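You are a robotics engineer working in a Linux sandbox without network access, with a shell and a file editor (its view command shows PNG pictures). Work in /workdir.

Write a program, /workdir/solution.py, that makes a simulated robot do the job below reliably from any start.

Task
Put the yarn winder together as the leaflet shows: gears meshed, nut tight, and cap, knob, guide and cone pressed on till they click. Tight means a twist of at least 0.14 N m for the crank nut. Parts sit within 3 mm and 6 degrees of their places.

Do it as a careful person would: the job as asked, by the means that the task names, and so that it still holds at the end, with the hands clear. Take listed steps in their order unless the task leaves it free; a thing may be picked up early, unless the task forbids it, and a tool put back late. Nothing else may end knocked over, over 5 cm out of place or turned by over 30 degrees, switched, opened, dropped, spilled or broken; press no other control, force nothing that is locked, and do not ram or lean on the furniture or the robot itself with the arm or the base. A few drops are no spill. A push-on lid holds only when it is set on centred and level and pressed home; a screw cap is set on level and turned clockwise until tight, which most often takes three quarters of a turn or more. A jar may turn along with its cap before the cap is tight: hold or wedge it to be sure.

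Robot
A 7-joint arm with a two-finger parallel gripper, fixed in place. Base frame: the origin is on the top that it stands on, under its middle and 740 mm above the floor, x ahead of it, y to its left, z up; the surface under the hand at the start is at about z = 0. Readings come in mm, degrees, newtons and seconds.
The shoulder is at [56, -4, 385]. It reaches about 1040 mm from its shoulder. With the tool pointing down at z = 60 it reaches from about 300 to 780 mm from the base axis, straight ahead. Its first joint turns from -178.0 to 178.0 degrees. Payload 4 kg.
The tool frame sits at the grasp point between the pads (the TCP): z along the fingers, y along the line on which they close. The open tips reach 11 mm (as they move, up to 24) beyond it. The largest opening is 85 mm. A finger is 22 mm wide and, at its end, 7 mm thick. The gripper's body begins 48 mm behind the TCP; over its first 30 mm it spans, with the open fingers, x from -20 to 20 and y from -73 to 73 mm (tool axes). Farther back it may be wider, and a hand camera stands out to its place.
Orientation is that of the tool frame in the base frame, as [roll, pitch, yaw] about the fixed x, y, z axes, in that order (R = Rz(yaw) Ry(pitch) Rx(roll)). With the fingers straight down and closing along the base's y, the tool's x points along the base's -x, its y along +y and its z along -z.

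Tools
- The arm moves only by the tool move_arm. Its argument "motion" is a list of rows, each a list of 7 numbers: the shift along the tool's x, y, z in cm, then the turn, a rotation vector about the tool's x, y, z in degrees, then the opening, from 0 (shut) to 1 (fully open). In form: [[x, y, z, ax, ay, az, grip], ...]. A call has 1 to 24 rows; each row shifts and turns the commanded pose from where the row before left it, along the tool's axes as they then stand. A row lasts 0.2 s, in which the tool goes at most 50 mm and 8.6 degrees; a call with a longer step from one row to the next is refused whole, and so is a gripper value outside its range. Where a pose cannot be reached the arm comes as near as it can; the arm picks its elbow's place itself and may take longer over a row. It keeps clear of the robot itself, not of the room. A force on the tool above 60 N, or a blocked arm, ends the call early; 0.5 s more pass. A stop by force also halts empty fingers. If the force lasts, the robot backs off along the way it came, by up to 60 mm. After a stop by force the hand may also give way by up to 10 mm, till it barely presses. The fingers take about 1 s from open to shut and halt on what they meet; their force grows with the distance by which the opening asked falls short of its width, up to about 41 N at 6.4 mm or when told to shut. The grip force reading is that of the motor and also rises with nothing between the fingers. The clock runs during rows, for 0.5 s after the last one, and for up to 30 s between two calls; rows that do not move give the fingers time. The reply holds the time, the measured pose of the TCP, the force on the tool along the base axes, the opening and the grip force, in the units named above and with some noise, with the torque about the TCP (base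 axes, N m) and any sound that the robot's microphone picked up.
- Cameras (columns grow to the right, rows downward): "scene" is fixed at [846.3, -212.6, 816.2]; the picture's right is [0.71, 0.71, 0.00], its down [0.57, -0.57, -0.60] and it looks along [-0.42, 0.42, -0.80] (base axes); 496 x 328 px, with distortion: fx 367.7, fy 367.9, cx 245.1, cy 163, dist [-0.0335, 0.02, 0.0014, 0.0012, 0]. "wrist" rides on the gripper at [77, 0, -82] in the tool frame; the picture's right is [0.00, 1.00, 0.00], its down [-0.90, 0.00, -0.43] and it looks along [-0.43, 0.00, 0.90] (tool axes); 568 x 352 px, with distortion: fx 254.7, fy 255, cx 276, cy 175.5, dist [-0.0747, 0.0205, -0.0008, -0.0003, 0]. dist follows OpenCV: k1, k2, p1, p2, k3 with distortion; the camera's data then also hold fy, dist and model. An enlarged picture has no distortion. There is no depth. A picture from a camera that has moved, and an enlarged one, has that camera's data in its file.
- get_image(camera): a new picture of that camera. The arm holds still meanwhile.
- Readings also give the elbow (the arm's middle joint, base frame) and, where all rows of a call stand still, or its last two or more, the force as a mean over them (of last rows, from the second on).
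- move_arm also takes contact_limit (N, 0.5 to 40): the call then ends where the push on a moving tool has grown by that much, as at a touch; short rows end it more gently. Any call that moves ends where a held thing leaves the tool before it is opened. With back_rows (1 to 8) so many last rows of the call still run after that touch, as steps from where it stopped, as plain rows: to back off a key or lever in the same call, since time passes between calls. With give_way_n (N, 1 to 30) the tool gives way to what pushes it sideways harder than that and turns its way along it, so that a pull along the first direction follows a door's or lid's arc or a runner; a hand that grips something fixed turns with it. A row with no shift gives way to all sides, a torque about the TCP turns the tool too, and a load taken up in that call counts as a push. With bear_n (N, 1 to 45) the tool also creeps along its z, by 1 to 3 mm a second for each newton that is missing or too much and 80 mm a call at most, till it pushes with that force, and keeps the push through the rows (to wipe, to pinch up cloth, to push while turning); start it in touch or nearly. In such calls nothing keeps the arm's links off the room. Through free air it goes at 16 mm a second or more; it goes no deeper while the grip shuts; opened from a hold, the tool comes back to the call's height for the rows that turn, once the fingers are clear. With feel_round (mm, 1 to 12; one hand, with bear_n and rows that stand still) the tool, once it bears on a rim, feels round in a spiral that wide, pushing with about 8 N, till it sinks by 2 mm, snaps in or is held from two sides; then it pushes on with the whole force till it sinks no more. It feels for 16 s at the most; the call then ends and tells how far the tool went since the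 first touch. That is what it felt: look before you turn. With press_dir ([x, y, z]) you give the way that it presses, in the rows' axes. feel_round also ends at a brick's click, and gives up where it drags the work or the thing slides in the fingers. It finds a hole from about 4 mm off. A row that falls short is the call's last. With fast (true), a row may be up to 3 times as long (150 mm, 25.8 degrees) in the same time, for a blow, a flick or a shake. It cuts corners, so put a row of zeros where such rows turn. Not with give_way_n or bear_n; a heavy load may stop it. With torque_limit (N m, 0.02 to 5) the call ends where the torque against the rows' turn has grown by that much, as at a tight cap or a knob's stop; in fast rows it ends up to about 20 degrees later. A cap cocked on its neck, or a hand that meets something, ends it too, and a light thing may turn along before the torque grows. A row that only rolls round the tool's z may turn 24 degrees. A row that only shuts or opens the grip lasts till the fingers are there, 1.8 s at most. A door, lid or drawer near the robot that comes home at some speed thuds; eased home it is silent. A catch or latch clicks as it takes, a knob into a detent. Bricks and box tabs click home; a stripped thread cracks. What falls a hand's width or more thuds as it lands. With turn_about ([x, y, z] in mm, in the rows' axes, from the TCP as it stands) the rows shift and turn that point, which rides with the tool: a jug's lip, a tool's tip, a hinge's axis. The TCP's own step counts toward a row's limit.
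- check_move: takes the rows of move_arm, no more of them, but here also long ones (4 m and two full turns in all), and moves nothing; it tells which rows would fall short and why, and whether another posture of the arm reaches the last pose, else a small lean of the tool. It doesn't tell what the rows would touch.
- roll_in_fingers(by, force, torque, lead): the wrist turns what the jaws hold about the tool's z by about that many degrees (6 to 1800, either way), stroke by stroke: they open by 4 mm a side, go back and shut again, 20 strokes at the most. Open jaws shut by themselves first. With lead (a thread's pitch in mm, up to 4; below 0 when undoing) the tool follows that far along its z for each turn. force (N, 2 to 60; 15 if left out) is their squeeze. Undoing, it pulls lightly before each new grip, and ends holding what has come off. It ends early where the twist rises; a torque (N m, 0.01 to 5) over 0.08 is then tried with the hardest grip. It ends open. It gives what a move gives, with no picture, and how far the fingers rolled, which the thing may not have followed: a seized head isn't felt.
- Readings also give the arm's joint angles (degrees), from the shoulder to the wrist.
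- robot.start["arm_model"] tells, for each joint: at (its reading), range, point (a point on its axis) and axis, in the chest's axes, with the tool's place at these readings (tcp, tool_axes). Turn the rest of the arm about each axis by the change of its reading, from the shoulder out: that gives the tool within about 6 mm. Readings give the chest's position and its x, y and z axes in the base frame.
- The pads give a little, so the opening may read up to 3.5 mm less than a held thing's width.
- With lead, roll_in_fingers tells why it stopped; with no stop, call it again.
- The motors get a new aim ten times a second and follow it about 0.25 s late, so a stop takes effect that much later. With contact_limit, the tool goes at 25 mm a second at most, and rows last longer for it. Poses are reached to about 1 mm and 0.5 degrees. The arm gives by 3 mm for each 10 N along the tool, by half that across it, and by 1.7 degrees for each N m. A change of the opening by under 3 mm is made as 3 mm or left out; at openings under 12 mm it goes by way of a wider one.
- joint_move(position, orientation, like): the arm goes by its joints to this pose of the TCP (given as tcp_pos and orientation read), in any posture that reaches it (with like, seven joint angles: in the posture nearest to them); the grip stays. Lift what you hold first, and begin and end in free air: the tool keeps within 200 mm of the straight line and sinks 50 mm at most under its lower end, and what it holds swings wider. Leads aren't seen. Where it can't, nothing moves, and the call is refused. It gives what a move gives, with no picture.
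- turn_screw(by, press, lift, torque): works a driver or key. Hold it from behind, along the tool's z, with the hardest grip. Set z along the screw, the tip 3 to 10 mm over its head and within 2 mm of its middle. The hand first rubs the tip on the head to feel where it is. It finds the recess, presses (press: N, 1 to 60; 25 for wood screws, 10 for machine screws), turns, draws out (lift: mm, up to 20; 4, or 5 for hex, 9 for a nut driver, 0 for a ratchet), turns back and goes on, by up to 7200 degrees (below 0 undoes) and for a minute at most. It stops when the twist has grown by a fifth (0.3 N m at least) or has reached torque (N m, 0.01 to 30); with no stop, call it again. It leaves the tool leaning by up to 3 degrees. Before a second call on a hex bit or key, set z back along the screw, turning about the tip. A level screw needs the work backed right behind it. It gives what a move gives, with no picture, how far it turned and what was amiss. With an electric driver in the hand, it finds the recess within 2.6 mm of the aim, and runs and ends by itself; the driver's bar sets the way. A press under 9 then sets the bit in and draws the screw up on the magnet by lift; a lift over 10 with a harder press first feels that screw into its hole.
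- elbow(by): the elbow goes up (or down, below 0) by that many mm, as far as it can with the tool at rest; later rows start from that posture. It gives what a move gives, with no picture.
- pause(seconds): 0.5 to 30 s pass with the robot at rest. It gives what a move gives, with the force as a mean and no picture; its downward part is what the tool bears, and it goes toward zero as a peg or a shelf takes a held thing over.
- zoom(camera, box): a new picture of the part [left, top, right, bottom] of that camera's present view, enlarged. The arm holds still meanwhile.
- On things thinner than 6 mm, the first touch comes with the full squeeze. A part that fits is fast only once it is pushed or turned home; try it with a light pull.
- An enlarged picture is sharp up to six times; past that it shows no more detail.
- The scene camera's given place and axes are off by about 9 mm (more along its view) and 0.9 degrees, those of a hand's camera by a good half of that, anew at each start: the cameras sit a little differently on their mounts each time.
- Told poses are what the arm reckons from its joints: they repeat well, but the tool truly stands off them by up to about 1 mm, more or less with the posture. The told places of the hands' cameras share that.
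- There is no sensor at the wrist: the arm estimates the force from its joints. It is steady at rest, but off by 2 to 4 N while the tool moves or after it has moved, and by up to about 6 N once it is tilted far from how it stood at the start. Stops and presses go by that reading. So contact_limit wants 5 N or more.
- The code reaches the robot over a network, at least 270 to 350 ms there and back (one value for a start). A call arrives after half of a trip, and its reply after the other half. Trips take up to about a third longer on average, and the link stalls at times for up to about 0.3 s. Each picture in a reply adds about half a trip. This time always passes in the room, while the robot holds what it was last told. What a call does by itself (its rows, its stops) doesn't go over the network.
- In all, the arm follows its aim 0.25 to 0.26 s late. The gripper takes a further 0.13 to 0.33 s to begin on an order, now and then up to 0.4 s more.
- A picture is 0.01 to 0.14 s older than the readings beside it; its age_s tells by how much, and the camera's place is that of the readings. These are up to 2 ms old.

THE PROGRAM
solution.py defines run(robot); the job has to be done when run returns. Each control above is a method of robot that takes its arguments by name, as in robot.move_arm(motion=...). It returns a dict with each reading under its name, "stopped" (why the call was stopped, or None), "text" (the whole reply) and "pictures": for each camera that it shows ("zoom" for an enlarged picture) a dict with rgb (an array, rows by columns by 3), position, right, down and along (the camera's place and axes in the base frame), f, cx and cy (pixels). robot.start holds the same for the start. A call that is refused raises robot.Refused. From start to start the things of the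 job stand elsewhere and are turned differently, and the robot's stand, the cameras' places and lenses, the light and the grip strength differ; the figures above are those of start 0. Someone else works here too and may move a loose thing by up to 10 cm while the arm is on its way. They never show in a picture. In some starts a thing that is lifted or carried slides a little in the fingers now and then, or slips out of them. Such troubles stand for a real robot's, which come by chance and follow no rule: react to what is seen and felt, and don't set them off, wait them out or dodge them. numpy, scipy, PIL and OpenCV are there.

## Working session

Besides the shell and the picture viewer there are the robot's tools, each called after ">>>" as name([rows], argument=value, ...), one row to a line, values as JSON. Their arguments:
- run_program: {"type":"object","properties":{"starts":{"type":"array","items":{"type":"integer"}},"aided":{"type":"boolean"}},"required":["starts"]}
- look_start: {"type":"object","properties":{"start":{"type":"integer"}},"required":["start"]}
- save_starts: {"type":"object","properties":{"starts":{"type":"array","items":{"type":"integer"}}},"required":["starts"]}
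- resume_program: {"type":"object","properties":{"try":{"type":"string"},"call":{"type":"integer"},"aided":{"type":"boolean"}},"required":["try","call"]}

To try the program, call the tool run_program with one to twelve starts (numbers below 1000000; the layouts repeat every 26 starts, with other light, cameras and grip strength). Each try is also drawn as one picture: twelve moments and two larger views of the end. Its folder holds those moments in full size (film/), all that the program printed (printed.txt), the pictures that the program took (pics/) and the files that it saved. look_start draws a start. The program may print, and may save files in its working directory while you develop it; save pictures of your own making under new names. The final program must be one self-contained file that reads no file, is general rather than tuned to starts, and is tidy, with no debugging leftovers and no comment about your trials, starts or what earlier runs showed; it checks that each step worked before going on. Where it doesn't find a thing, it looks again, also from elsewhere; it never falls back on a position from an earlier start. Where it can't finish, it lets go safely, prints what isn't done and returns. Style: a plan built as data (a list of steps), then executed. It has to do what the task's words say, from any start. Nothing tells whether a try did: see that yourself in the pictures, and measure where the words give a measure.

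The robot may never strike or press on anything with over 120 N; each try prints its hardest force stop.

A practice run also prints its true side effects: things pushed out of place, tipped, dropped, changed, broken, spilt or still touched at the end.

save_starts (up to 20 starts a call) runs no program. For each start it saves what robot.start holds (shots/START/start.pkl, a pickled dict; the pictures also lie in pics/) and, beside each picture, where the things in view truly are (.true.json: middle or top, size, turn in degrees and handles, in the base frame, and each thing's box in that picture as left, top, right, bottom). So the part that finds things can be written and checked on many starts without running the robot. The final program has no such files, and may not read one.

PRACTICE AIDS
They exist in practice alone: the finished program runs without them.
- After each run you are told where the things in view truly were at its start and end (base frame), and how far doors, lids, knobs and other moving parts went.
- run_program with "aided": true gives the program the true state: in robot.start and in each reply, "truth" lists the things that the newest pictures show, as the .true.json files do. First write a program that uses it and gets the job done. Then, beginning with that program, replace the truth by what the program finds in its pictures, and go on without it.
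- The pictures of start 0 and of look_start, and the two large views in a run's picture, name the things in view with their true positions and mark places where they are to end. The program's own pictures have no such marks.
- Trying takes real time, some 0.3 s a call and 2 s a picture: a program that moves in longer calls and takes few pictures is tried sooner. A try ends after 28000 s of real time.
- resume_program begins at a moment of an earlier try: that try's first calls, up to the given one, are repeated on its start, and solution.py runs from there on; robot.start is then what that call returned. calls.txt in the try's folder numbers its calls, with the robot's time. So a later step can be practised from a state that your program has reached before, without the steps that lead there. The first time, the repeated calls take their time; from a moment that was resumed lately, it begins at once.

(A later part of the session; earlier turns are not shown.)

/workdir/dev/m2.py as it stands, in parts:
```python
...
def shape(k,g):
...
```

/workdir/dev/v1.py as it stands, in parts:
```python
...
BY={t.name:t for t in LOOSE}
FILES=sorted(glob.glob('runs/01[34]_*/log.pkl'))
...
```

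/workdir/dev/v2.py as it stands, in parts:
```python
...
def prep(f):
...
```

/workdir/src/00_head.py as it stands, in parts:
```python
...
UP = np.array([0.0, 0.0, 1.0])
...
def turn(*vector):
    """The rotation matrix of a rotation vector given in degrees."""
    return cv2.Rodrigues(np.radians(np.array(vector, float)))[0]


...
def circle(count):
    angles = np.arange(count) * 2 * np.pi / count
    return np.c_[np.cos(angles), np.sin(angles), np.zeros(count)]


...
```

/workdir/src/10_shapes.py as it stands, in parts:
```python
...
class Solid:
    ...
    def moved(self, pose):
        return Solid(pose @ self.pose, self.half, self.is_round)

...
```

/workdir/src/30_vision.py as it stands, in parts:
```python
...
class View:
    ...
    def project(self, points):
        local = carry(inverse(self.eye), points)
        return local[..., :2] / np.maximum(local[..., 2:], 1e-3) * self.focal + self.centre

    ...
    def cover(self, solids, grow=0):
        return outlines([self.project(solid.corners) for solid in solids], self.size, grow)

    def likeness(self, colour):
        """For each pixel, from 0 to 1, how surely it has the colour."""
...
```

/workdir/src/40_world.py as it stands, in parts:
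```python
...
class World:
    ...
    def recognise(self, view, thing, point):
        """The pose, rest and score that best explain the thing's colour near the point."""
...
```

View /workdir/out/a.png

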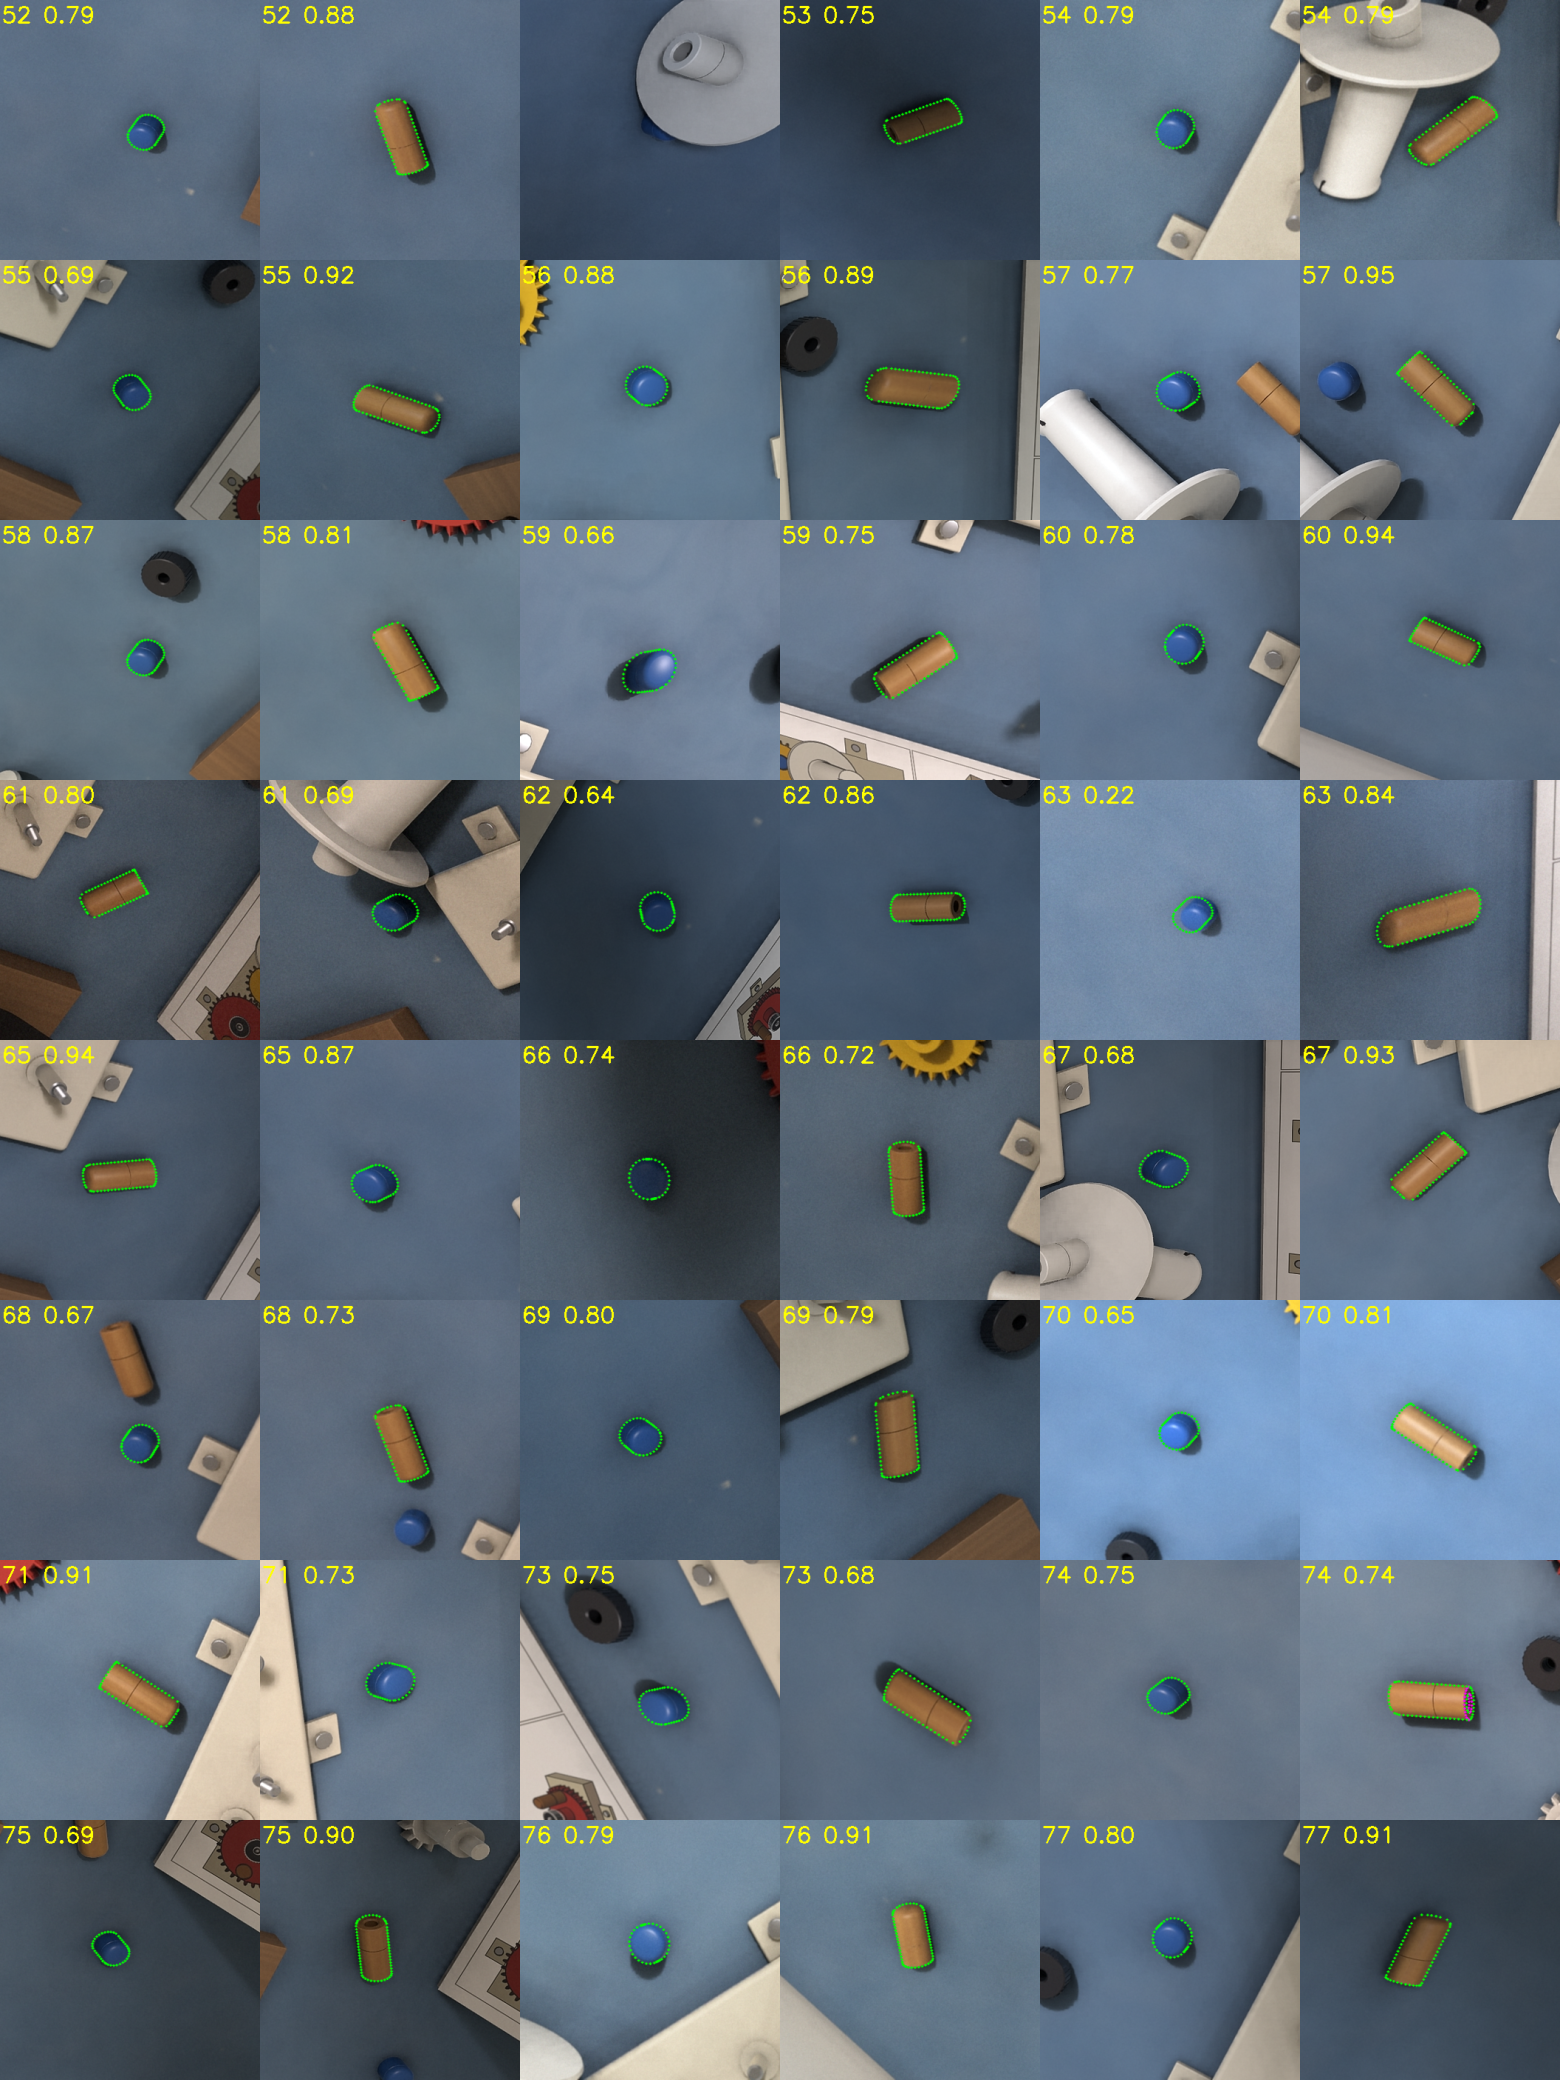

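```bash
cd /workdir && export OMP_NUM_THREADS=1; python dev/v2.py 'small gear' 'crank nut' | cut -c1-200; cp out/a.png out/b.png;  python dev/v2.py 'idler gear' 'crank gear' 'yarn guide' | sed 's/rest=//g; s/tilt=0\/0//g' | cut -c1-250; python - <<'E'
import cv2
for n in 'ab':
    a=cv2.imread(f'/workdir/out/{n}.png'); cv2.imwrite(f'/workdir/out/{n}.png',cv2.resize(a,None,fx=.7,fy=.7,interpolation=cv2.INTER_AREA))
E
```

```text
start52 crank nut: s=0.49 rest=0 d=[-1.  5. -0.] yaw=-0/151 tilt=0/0 0.0s | small gear: s=0.50 rest=0 d=[-0.  7.  0.] yaw=-0/-62 tilt=0/0 0.0s
start53 small gear: s=0.58 rest=0 d=[-4. 11.  0.] yaw=-0/-89 tilt=0/0 0.1s
start54 small gear: s=0.32 rest=0 d=[-4.  3.  0.] yaw=0/-113 tilt=0/0 0.1s | crank nut: s=0.06 rest=0 d=[  9. -11.  -0.] yaw=0/-56 tilt=0/0 0.1s
start55 small gear: s=0.46 rest=0 d=[1. 1. 0.] yaw=-0/-61 tilt=0/0 0.1s | crank nut: s=0.51 rest=0 d=[ 1.  3. -0.] yaw=0/-163 tilt=0/0 0.0s
start56 crank nut: s=0.54 rest=0 d=[-5.  2. -0.] yaw=-0/96 tilt=0/0 0.0s | small gear: s=0.43 rest=0 d=[-4. -6.  0.] yaw=-0/-141 tilt=0/0 0.1s
start57 small gear: s=0.55 rest=0 d=[-1. -1.  0.] yaw=0/-136 tilt=0/0 0.1s | crank nut: s=0.30 rest=1 d=[-4. -4.  5.] yaw=122/-62 tilt=99/0 0.1s
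start58 small gear: s=0.49 rest=0 d=[-0.  4.  0.] yaw=0/-86 tilt=0/0 0.1s | crank nut: s=0.48 rest=0 d=[ 2.  5. -0.] yaw=0/-24 tilt=0/0 0.1s
start59 small gear: s=0.57 rest=0 d=[ 8. -1. -0.] yaw=0/-9 tilt=0/0 0.1s | crank nut: s=0.52 rest=0 d=[10. -3. -1.] yaw=0/-28 tilt=0/0 0.1s
start60 crank nut: s=0.46 rest=0 d=[-6.  3. -0.] yaw=-0/-4 tilt=0/0 0.1s
start61 small gear: s=0.61 rest=0 d=[ -3. -15.  -0.] yaw=0/96 tilt=0/0 0.1s | crank nut: s=0.33 rest=1 d=[ -6. -18.   5.] yaw=-57/87 tilt=95/0 0.1s
start62 small gear: s=0.59 rest=0 d=[-1.  5. -0.] yaw=-0/86 tilt=0/0 0.1s | crank nut: s=0.57 rest=0 d=[-4.  4. -1.] yaw=0/-161 tilt=0/0 0.0s
start63 small gear: s=0.46 rest=0 d=[2. 8. 0.] yaw=0/-5 tilt=0/0 0.0s | crank nut: s=0.54 rest=0 d=[-2.  9. -1.] yaw=-0/-165 tilt=0/0 0.0s
start65 small gear: s=0.51 rest=0 d=[-1. -7.  0.] yaw=0/26 tilt=0/0 0.0s | crank nut: s=0.48 rest=0 d=[  9. -12.  -0.] yaw=-0/176 tilt=0/0 0.0s
start66 small gear: s=0.45 rest=0 d=[2. 1. 0.] yaw=-0/27 tilt=0/0 0.0s | crank nut: s=0.46 rest=0 d=[ 9. -4. -0.] yaw=-0/123 tilt=0/0 0.0s
start67 small gear: s=0.55 rest=0 d=[-2. -3.  0.] yaw=-0/102 tilt=0/0 0.1s | crank nut: s=0.54 rest=0 d=[-2. -1. -0.] yaw=0/-130 tilt=0/0 0.0s
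start68 small gear: s=0.48 rest=0 d=[3. 3. 0.] yaw=0/-177 tilt=0/0 0.0s | crank nut: s=0.51 rest=0 d=[ 4.  4. -0.] yaw=-0/136 tilt=0/0 0.0s
start69 small gear: s=0.48 rest=0 d=[ 9. -7.  0.] yaw=0/92 tilt=0/0 0.1s | crank nut: s=0.46 rest=0 d=[10. -9. -1.] yaw=-0/-32 tilt=0/0 0.1s
start70 small gear: s=0.30 rest=0 d=[ 1. -7.  0.] yaw=0/111 tilt=0/0 0.0s | crank nut: s=0.52 rest=0 d=[-1.  0. -0.] yaw=-0/-178 tilt=0/0 0.0s
start71 small gear: s=0.47 rest=0 d=[-3.  1.  0.] yaw=0/-100 tilt=0/0 0.0s | crank nut: s=0.54 rest=0 d=[-1.  4. -0.] yaw=-0/-180 tilt=0/0 0.0s
start73 small gear: s=0.46 rest=0 d=[7. 6. 0.] yaw=-0/17 tilt=0/0 0.1s | crank nut: s=0.49 rest=0 d=[ 6.  3. -0.] yaw=-0/118 tilt=0/0 0.1s
start74 small gear: s=0.49 rest=0 d=[ 4. -1.  0.] yaw=-0/-70 tilt=0/0 0.0s | crank nut: s=0.57 rest=0 d=[ 4. -2. -0.] yaw=-0/81 tilt=0/0 0.0s
start75 small gear: s=0.60 rest=0 d=[-4. -7.  0.] yaw=0/100 tilt=0/0 0.1s | crank nut: s=0.51 rest=0 d=[ -3. -10.  -0.] yaw=0/129 tilt=0/0 0.0s
start76 small gear: s=0.48 rest=0 d=[-6. -0.  0.] yaw=-0/161 tilt=0/0 0.1s | crank nut: s=0.52 rest=0 d=[-10.   3.  -0.] yaw=-0/-25 tilt=0/0 0.1s
start77 small gear: s=0.44 rest=0 d=[-5. -8.  0.] yaw=-0/77 tilt=0/0 0.1s | crank nut: s=0.57 rest=0 d=[-8. -6. -1.] yaw=-0/-177 tilt=0/0 0.0s
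start52 crank gear: s=0.54 0 d=[-1.  3.  0.] yaw=138/139  0.1s | yarn guide: none
start53 idler gear: s=0.52 0 d=[-10.   4.   0.] yaw=0/-25  0.1s | crank gear: s=0.54 0 d=[-9.  4.  0.] yaw=100/101  0.1s | yarn guide: none
start54 idler gear: s=0.50 1 d=[-7.  1.  0.] yaw=180/7 tilt=180/0 0.1s | crank gear: s=0.36 0 d=[-4. -2.  0.] yaw=-2/-2  0.1s | yarn guide: none
start55 idler gear: s=0.51 0 d=[1. 2. 0.] yaw=0/-48  0.1s | crank gear: s=0.50 0 d=[0. 1. 0.] yaw=52/50  0.1s | yarn guide: none
start56 idler gear: s=0.44 1 d=[-9. -3. -0.] yaw=-180/141 tilt=180/0 0.1s | crank gear: s=0.50 0 d=[-8.  1.  0.] yaw=-86/-84  0.1s | yarn guide: none
start57 idler gear: s=0.52 0 d=[-2.  1.  0.] yaw=0/75  0.1s | yarn guide: none
start58 idler gear: s=0.51 0 d=[-3.  3.  0.] yaw=-0/87  0.1s | crank gear: s=0.52 0 d=[-1.  3.  0.] yaw=94/96  0.1s | yarn guide: none
start59 yarn guide: s=0.22 1 d=[ 72.  15. -58.] yaw=143/-174 tilt=95/0 0.4s | crank gear: s=0.55 0 d=[ 5.  6. -0.] yaw=118/122  0.1s
start60 idler gear: s=0.49 0 d=[-8. -1.  0.] yaw=-0/-165  0.0s | crank gear: s=0.59 0 d=[-5. -1.  0.] yaw=-112/-115  0.1s | yarn guide: none
start61 crank gear: s=0.53 0 d=[ -7. -10.  -0.] yaw=-156/-154  0.1s | idler gear: s=0.54 0 d=[  1. -16.  -0.] yaw=0/-121  0.0s | yarn guide: none
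start62 idler gear: s=0.56 0 d=[-0.  4. -0.] yaw=-0/127  0.0s | crank gear: s=0.60 0 d=[-2.  5. -0.] yaw=18/20  0.1s | yarn guide: none
start63 idler gear: s=0.49 0 d=[ 1.  3. -0.] yaw=0/4  0.0s | crank gear: s=0.49 0 d=[-0.  6. -0.] yaw=-106/-108  0.1s | yarn guide: none
start65 idler gear: s=0.50 0 d=[-1. -8.  0.] yaw=0/-2  0.0s | crank gear: s=0.56 0 d=[-0. -8.  0.] yaw=164/169  0.1s | yarn guide: none
start66 idler gear: s=0.42 0 d=[ 5. -3.  0.] yaw=-0/-73  0.1s | crank gear: s=0.43 0 d=[ 1. -0.  0.] yaw=-152/-151  0.1s | yarn guide: none
start67 idler gear: s=0.54 0 d=[-1. -2.  0.] yaw=0/-66  0.0s | crank gear: s=0.61 0 d=[-1. -1. -0.] yaw=-28/-29  0.1s | yarn guide: none
start68 idler gear: s=0.45 0 d=[2. 4. 0.] yaw=-0/-166  0.1s | crank gear: s=0.45 0 d=[4. 3. 0.] yaw=-24/-24  0.1s | yarn guide: none
start69 crank gear: s=0.48 0 d=[  7. -10.   0.] yaw=26/33  0.1s | idler gear: s=0.52 0 d=[-2. -8.  0.] yaw=0/78  0.0s | yarn guide: none
start70 idler gear: s=0.48 0 d=[ 0. -3.  0.] yaw=0/64  0.0s | crank gear: s=0.51 0 d=[ 2. -4. -0.] yaw=106/107  0.1s | yarn guide: none
start71 crank gear: s=0.56 0 d=[0. 2. 0.] yaw=-110/-113  0.1s | yarn guide: none
start73 crank gear: s=0.38 0 d=[4. 7. 0.] yaw=20/20  0.1s | idler gear: s=0.47 1 d=[3. 2. 0.] yaw=180/60 tilt=180/0 0.1s | yarn guide: none
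start74 idler gear: s=0.50 0 d=[4. 0. 0.] yaw=0/100  0.0s | crank gear: s=0.52 0 d=[ 3. -1.  0.] yaw=-174/-175  0.1s | yarn guide: none
start75 idler gear: s=0.52 0 d=[-3. -3.  0.] yaw=0/-77  0.0s | crank gear: s=0.63 0 d=[ 0. -5. -0.] yaw=170/173  0.1s | yarn guide: none
start76 idler gear: s=0.47 0 d=[-6.  1.  0.] yaw=0/-122  0.0s | yarn guide: none
start77 idler gear: s=0.52 0 d=[-3. -4.  0.] yaw=-0/146  0.0s | crank gear: s=0.54 0 d=[-6. -5.  0.] yaw=-78/-78  0.1s | yarn guide: s=0.16 1 d=[-34. -22. -58.] yaw=42/-21 tilt=93/0 0.3s
```

View /workdir/out/b.png

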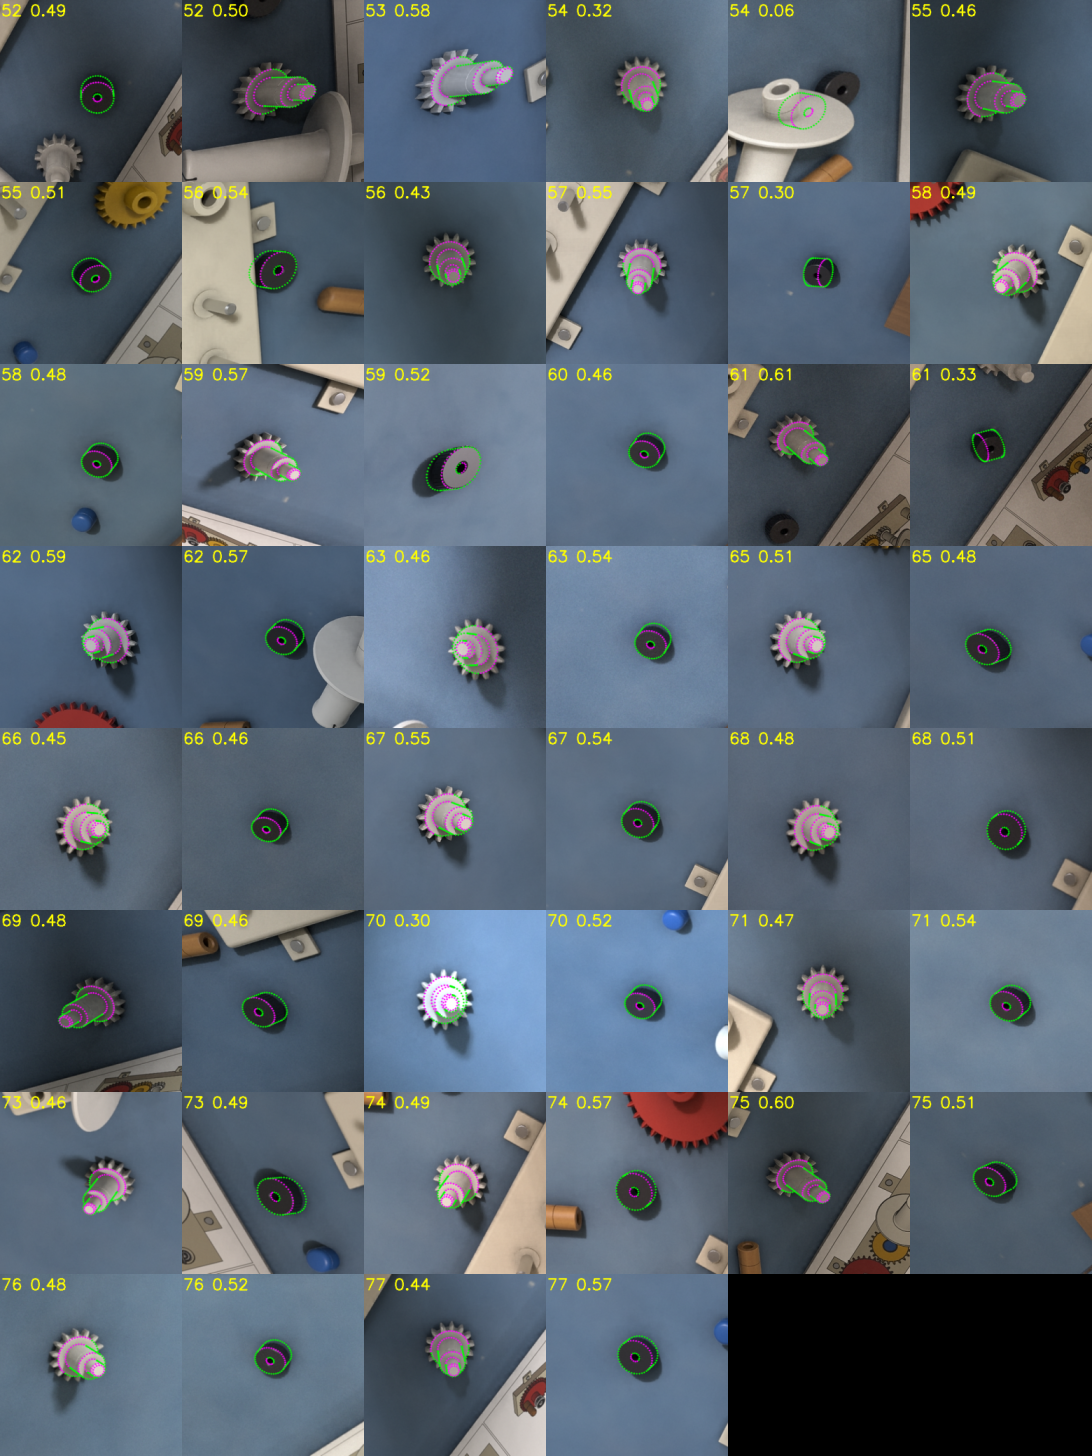

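View /workdir/out/a.png

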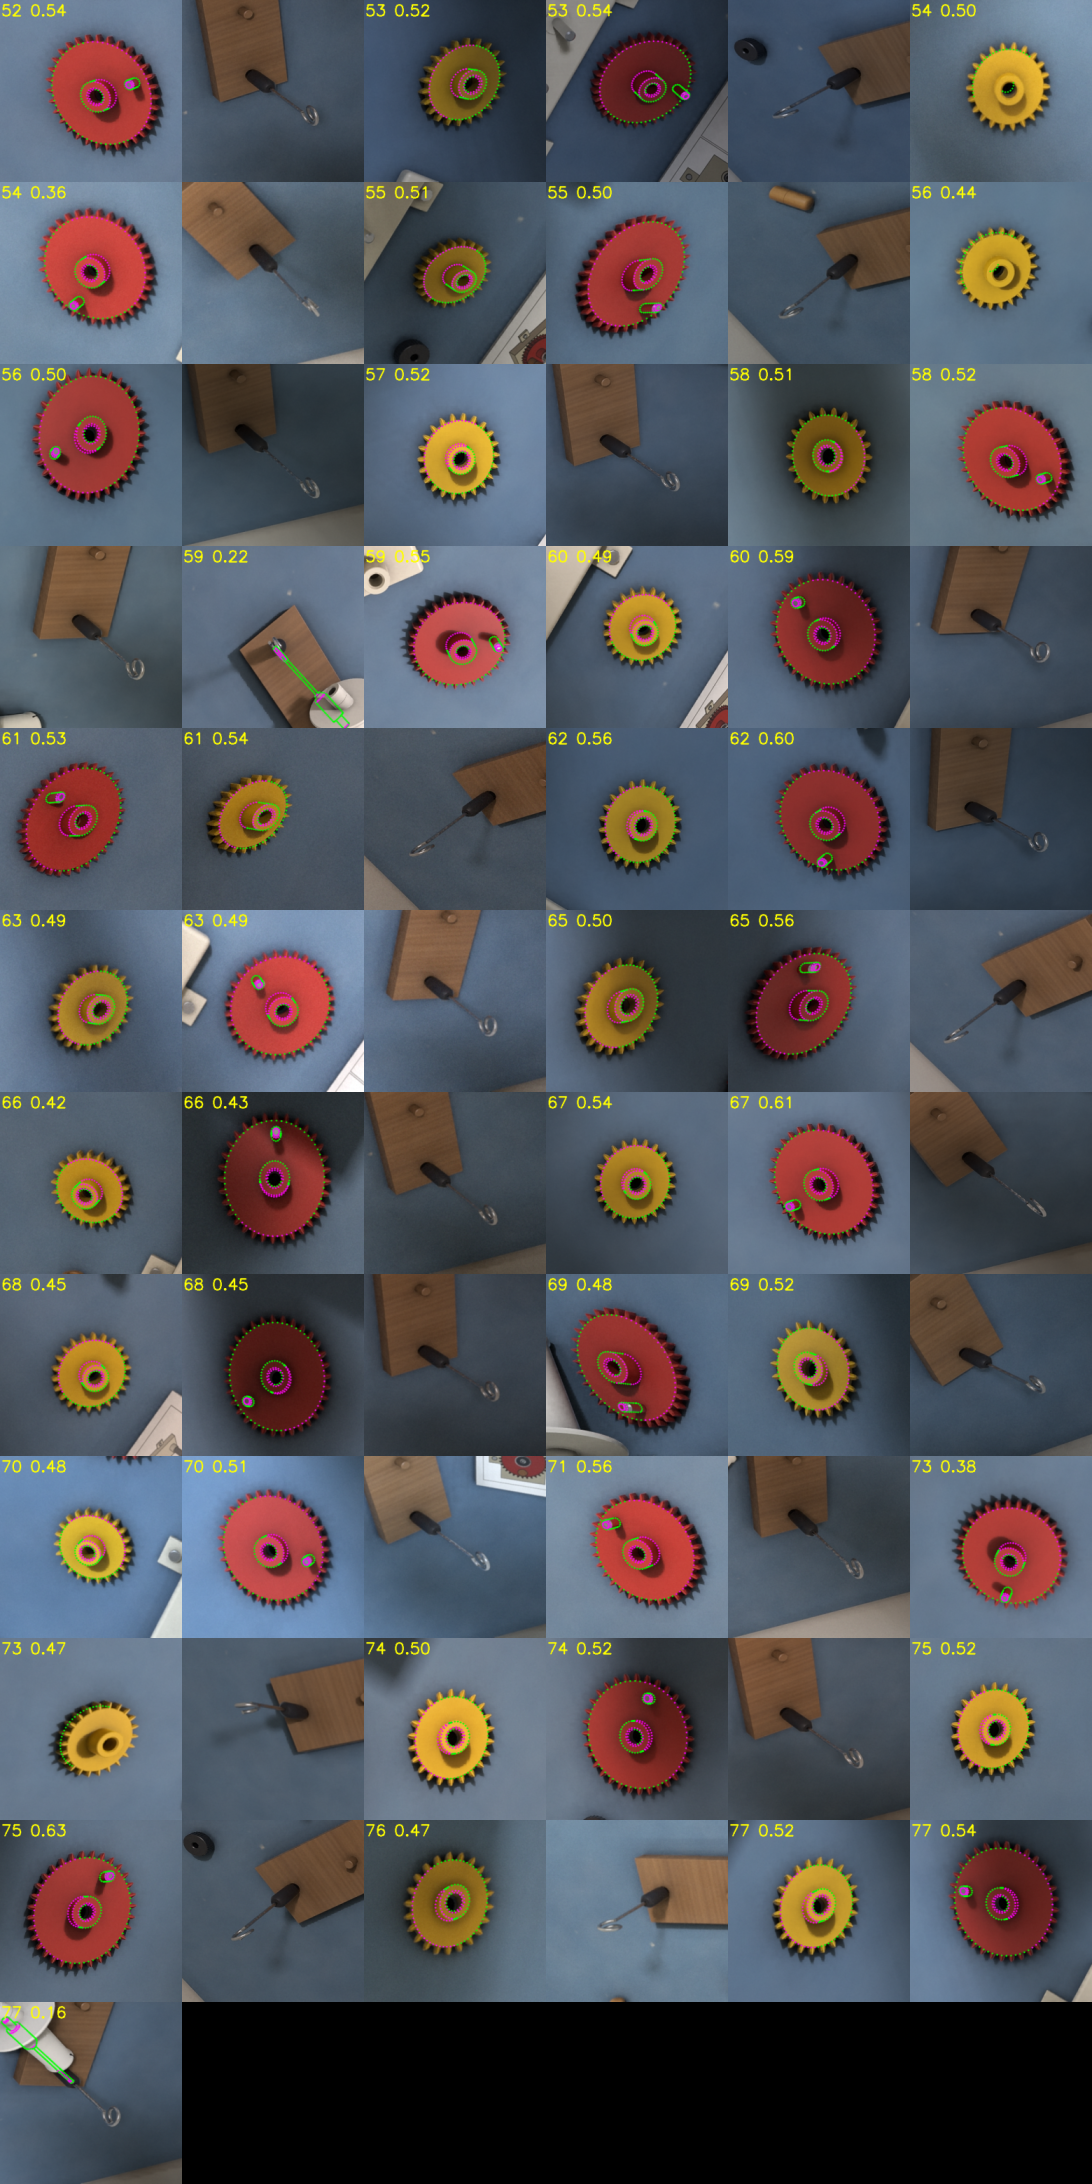

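```bash
cd /workdir && cat > dev/v3.py <<'E'
import sys; sys.path.insert(0,'dev')
from v2 import *
# colour statistics inside true things
rows={}
for f in FILES:
    D,cam,V,W,wides=prep(f)
    for t,v,_ in V:
        if t in ('axle cap','crank nut','small gear','winding cone','yarn guide'):
            th=BY[t]; tr=D['truth'][t]
            if t=='yarn guide':
                dark=cv2.GaussianBlur(v.logs.mean(2),(0,0),4); c=v.project(np.array(tr['centre'])-UP*33); m=np.zeros(v.size,np.uint8); cv2.circle(m,tuple(c.astype(int).tolist()),35,1,-1); dark[m==0]=9
                y,x=np.unravel_index(dark.argmin(),dark.shape); m[:]=0; cv2.circle(m,(int(x),int(y)),5,1,-1); m=m>0
            else:
                pose,rest,score=W.recognise(v,th,np.array(tr['centre']))
                if pose is None or score<.2: continue
                m=cv2.erode(np.uint8(v.cover([s.moved(pose) for s in th.shape.solids])),np.ones((7,7)))>0
            hue=134 if t=='axle cap' else -55
            ax=turn(0,0,hue)[:2,:2]; c=(v.chroma-cam.grey)@ax; tab=(v.likeness(TABLE)>.5)&(cv2.dilate(np.uint8(m),np.ones((61,61)))>0)
            L=v.logs.mean(2)
            rows.setdefault(t,[]).append([*np.percentile(c[m][:,0],[15,50,85]),np.median(c[m][:,1]),*(np.percentile(L[m],[15,50,85])-np.median(L[tab])),np.median(L[tab]),*np.percentile(c[tab][:,0],[50,99])])
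for t,r in rows.items():
    print(t); r=np.array(r); print(np.percentile(r,[0,10,50,90,100],axis=0))
E
OMP_NUM_THREADS=1 python dev/v3.py
```

```text
crank nut
[[-0.26 -0.08 -0.07 -0.   -1.56 -0.75 -0.74  4.02 -0.3  -0.17]
 [-0.24 -0.07 -0.06  0.02 -1.17 -0.72 -0.7   4.29 -0.29 -0.17]
 [-0.22 -0.06 -0.05  0.03 -1.1  -0.68 -0.65  4.59 -0.28 -0.17]
 [-0.1  -0.03 -0.01  0.03 -0.75 -0.36 -0.33  4.86 -0.26 -0.16]
 [-0.02 -0.01  0.01  0.04  0.73  0.8   0.83  4.94 -0.23 -0.15]]
axle cap
[[ 0.44  0.59  0.62 -0.03 -1.29 -0.33 -0.16  3.99  0.26  0.41]
 [ 0.58  0.65  0.73 -0.02 -0.71 -0.24 -0.15  4.31  0.28  0.42]
 [ 0.64  0.72  0.77 -0.01 -0.55 -0.19 -0.1   4.72  0.29  0.43]
 [ 0.67  0.73  0.8  -0.   -0.37 -0.09  0.03  4.89  0.3   0.45]
 [ 0.69  0.74  0.82  0.   -0.09 -0.02  0.11  5.1   0.31  0.45]]
small gear
[[-0.07 -0.02 -0.   -0.02 -0.46 -0.04  0.45  3.85 -0.29 -0.17]
 [-0.05 -0.01  0.   -0.01 -0.24  0.31  0.52  4.1  -0.28 -0.16]
 [-0.03 -0.    0.03 -0.01 -0.09  0.44  0.56  4.55 -0.28 -0.16]
 [-0.    0.03  0.05 -0.01  0.13  0.53  0.68  4.78 -0.24 -0.15]
 [ 0.    0.04  0.06 -0.    0.21  0.62  0.78  4.97 -0.23 -0.15]]
yarn guide
[[-0.06 -0.03  0.    0.03 -1.73 -1.37 -1.24  3.67 -0.26 -0.15]
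 [-0.01  0.03  0.05  0.08 -1.68 -1.22 -1.08  3.87 -0.24 -0.15]
 [ 0.03  0.05  0.11  0.1  -1.26 -0.8  -0.76  4.13 -0.21 -0.14]
 [ 0.06  0.09  0.17  0.11 -0.47 -0.27 -0.2   4.39 -0.16 -0.14]
 [ 0.29  0.31  0.32  0.12 -0.01  0.03  0.08  4.56 -0.15 -0.14]]
winding cone
[[-0.04 -0.02 -0.   -0.02 -0.01  0.36  0.56  4.17 -0.28 -0.17]
 [-0.04 -0.02 -0.   -0.01  0.08  0.52  0.59  4.32 -0.28 -0.17]
 [-0.02 -0.    0.01 -0.01  0.39  0.62  0.73  4.56 -0.28 -0.16]
 [-0.    0.01  0.03 -0.    0.53  0.73  0.83  4.79 -0.26 -0.15]
 [ 0.    0.02  0.05  0.    0.62  0.81  1.03  5.01 -0.26 -0.14]]
```

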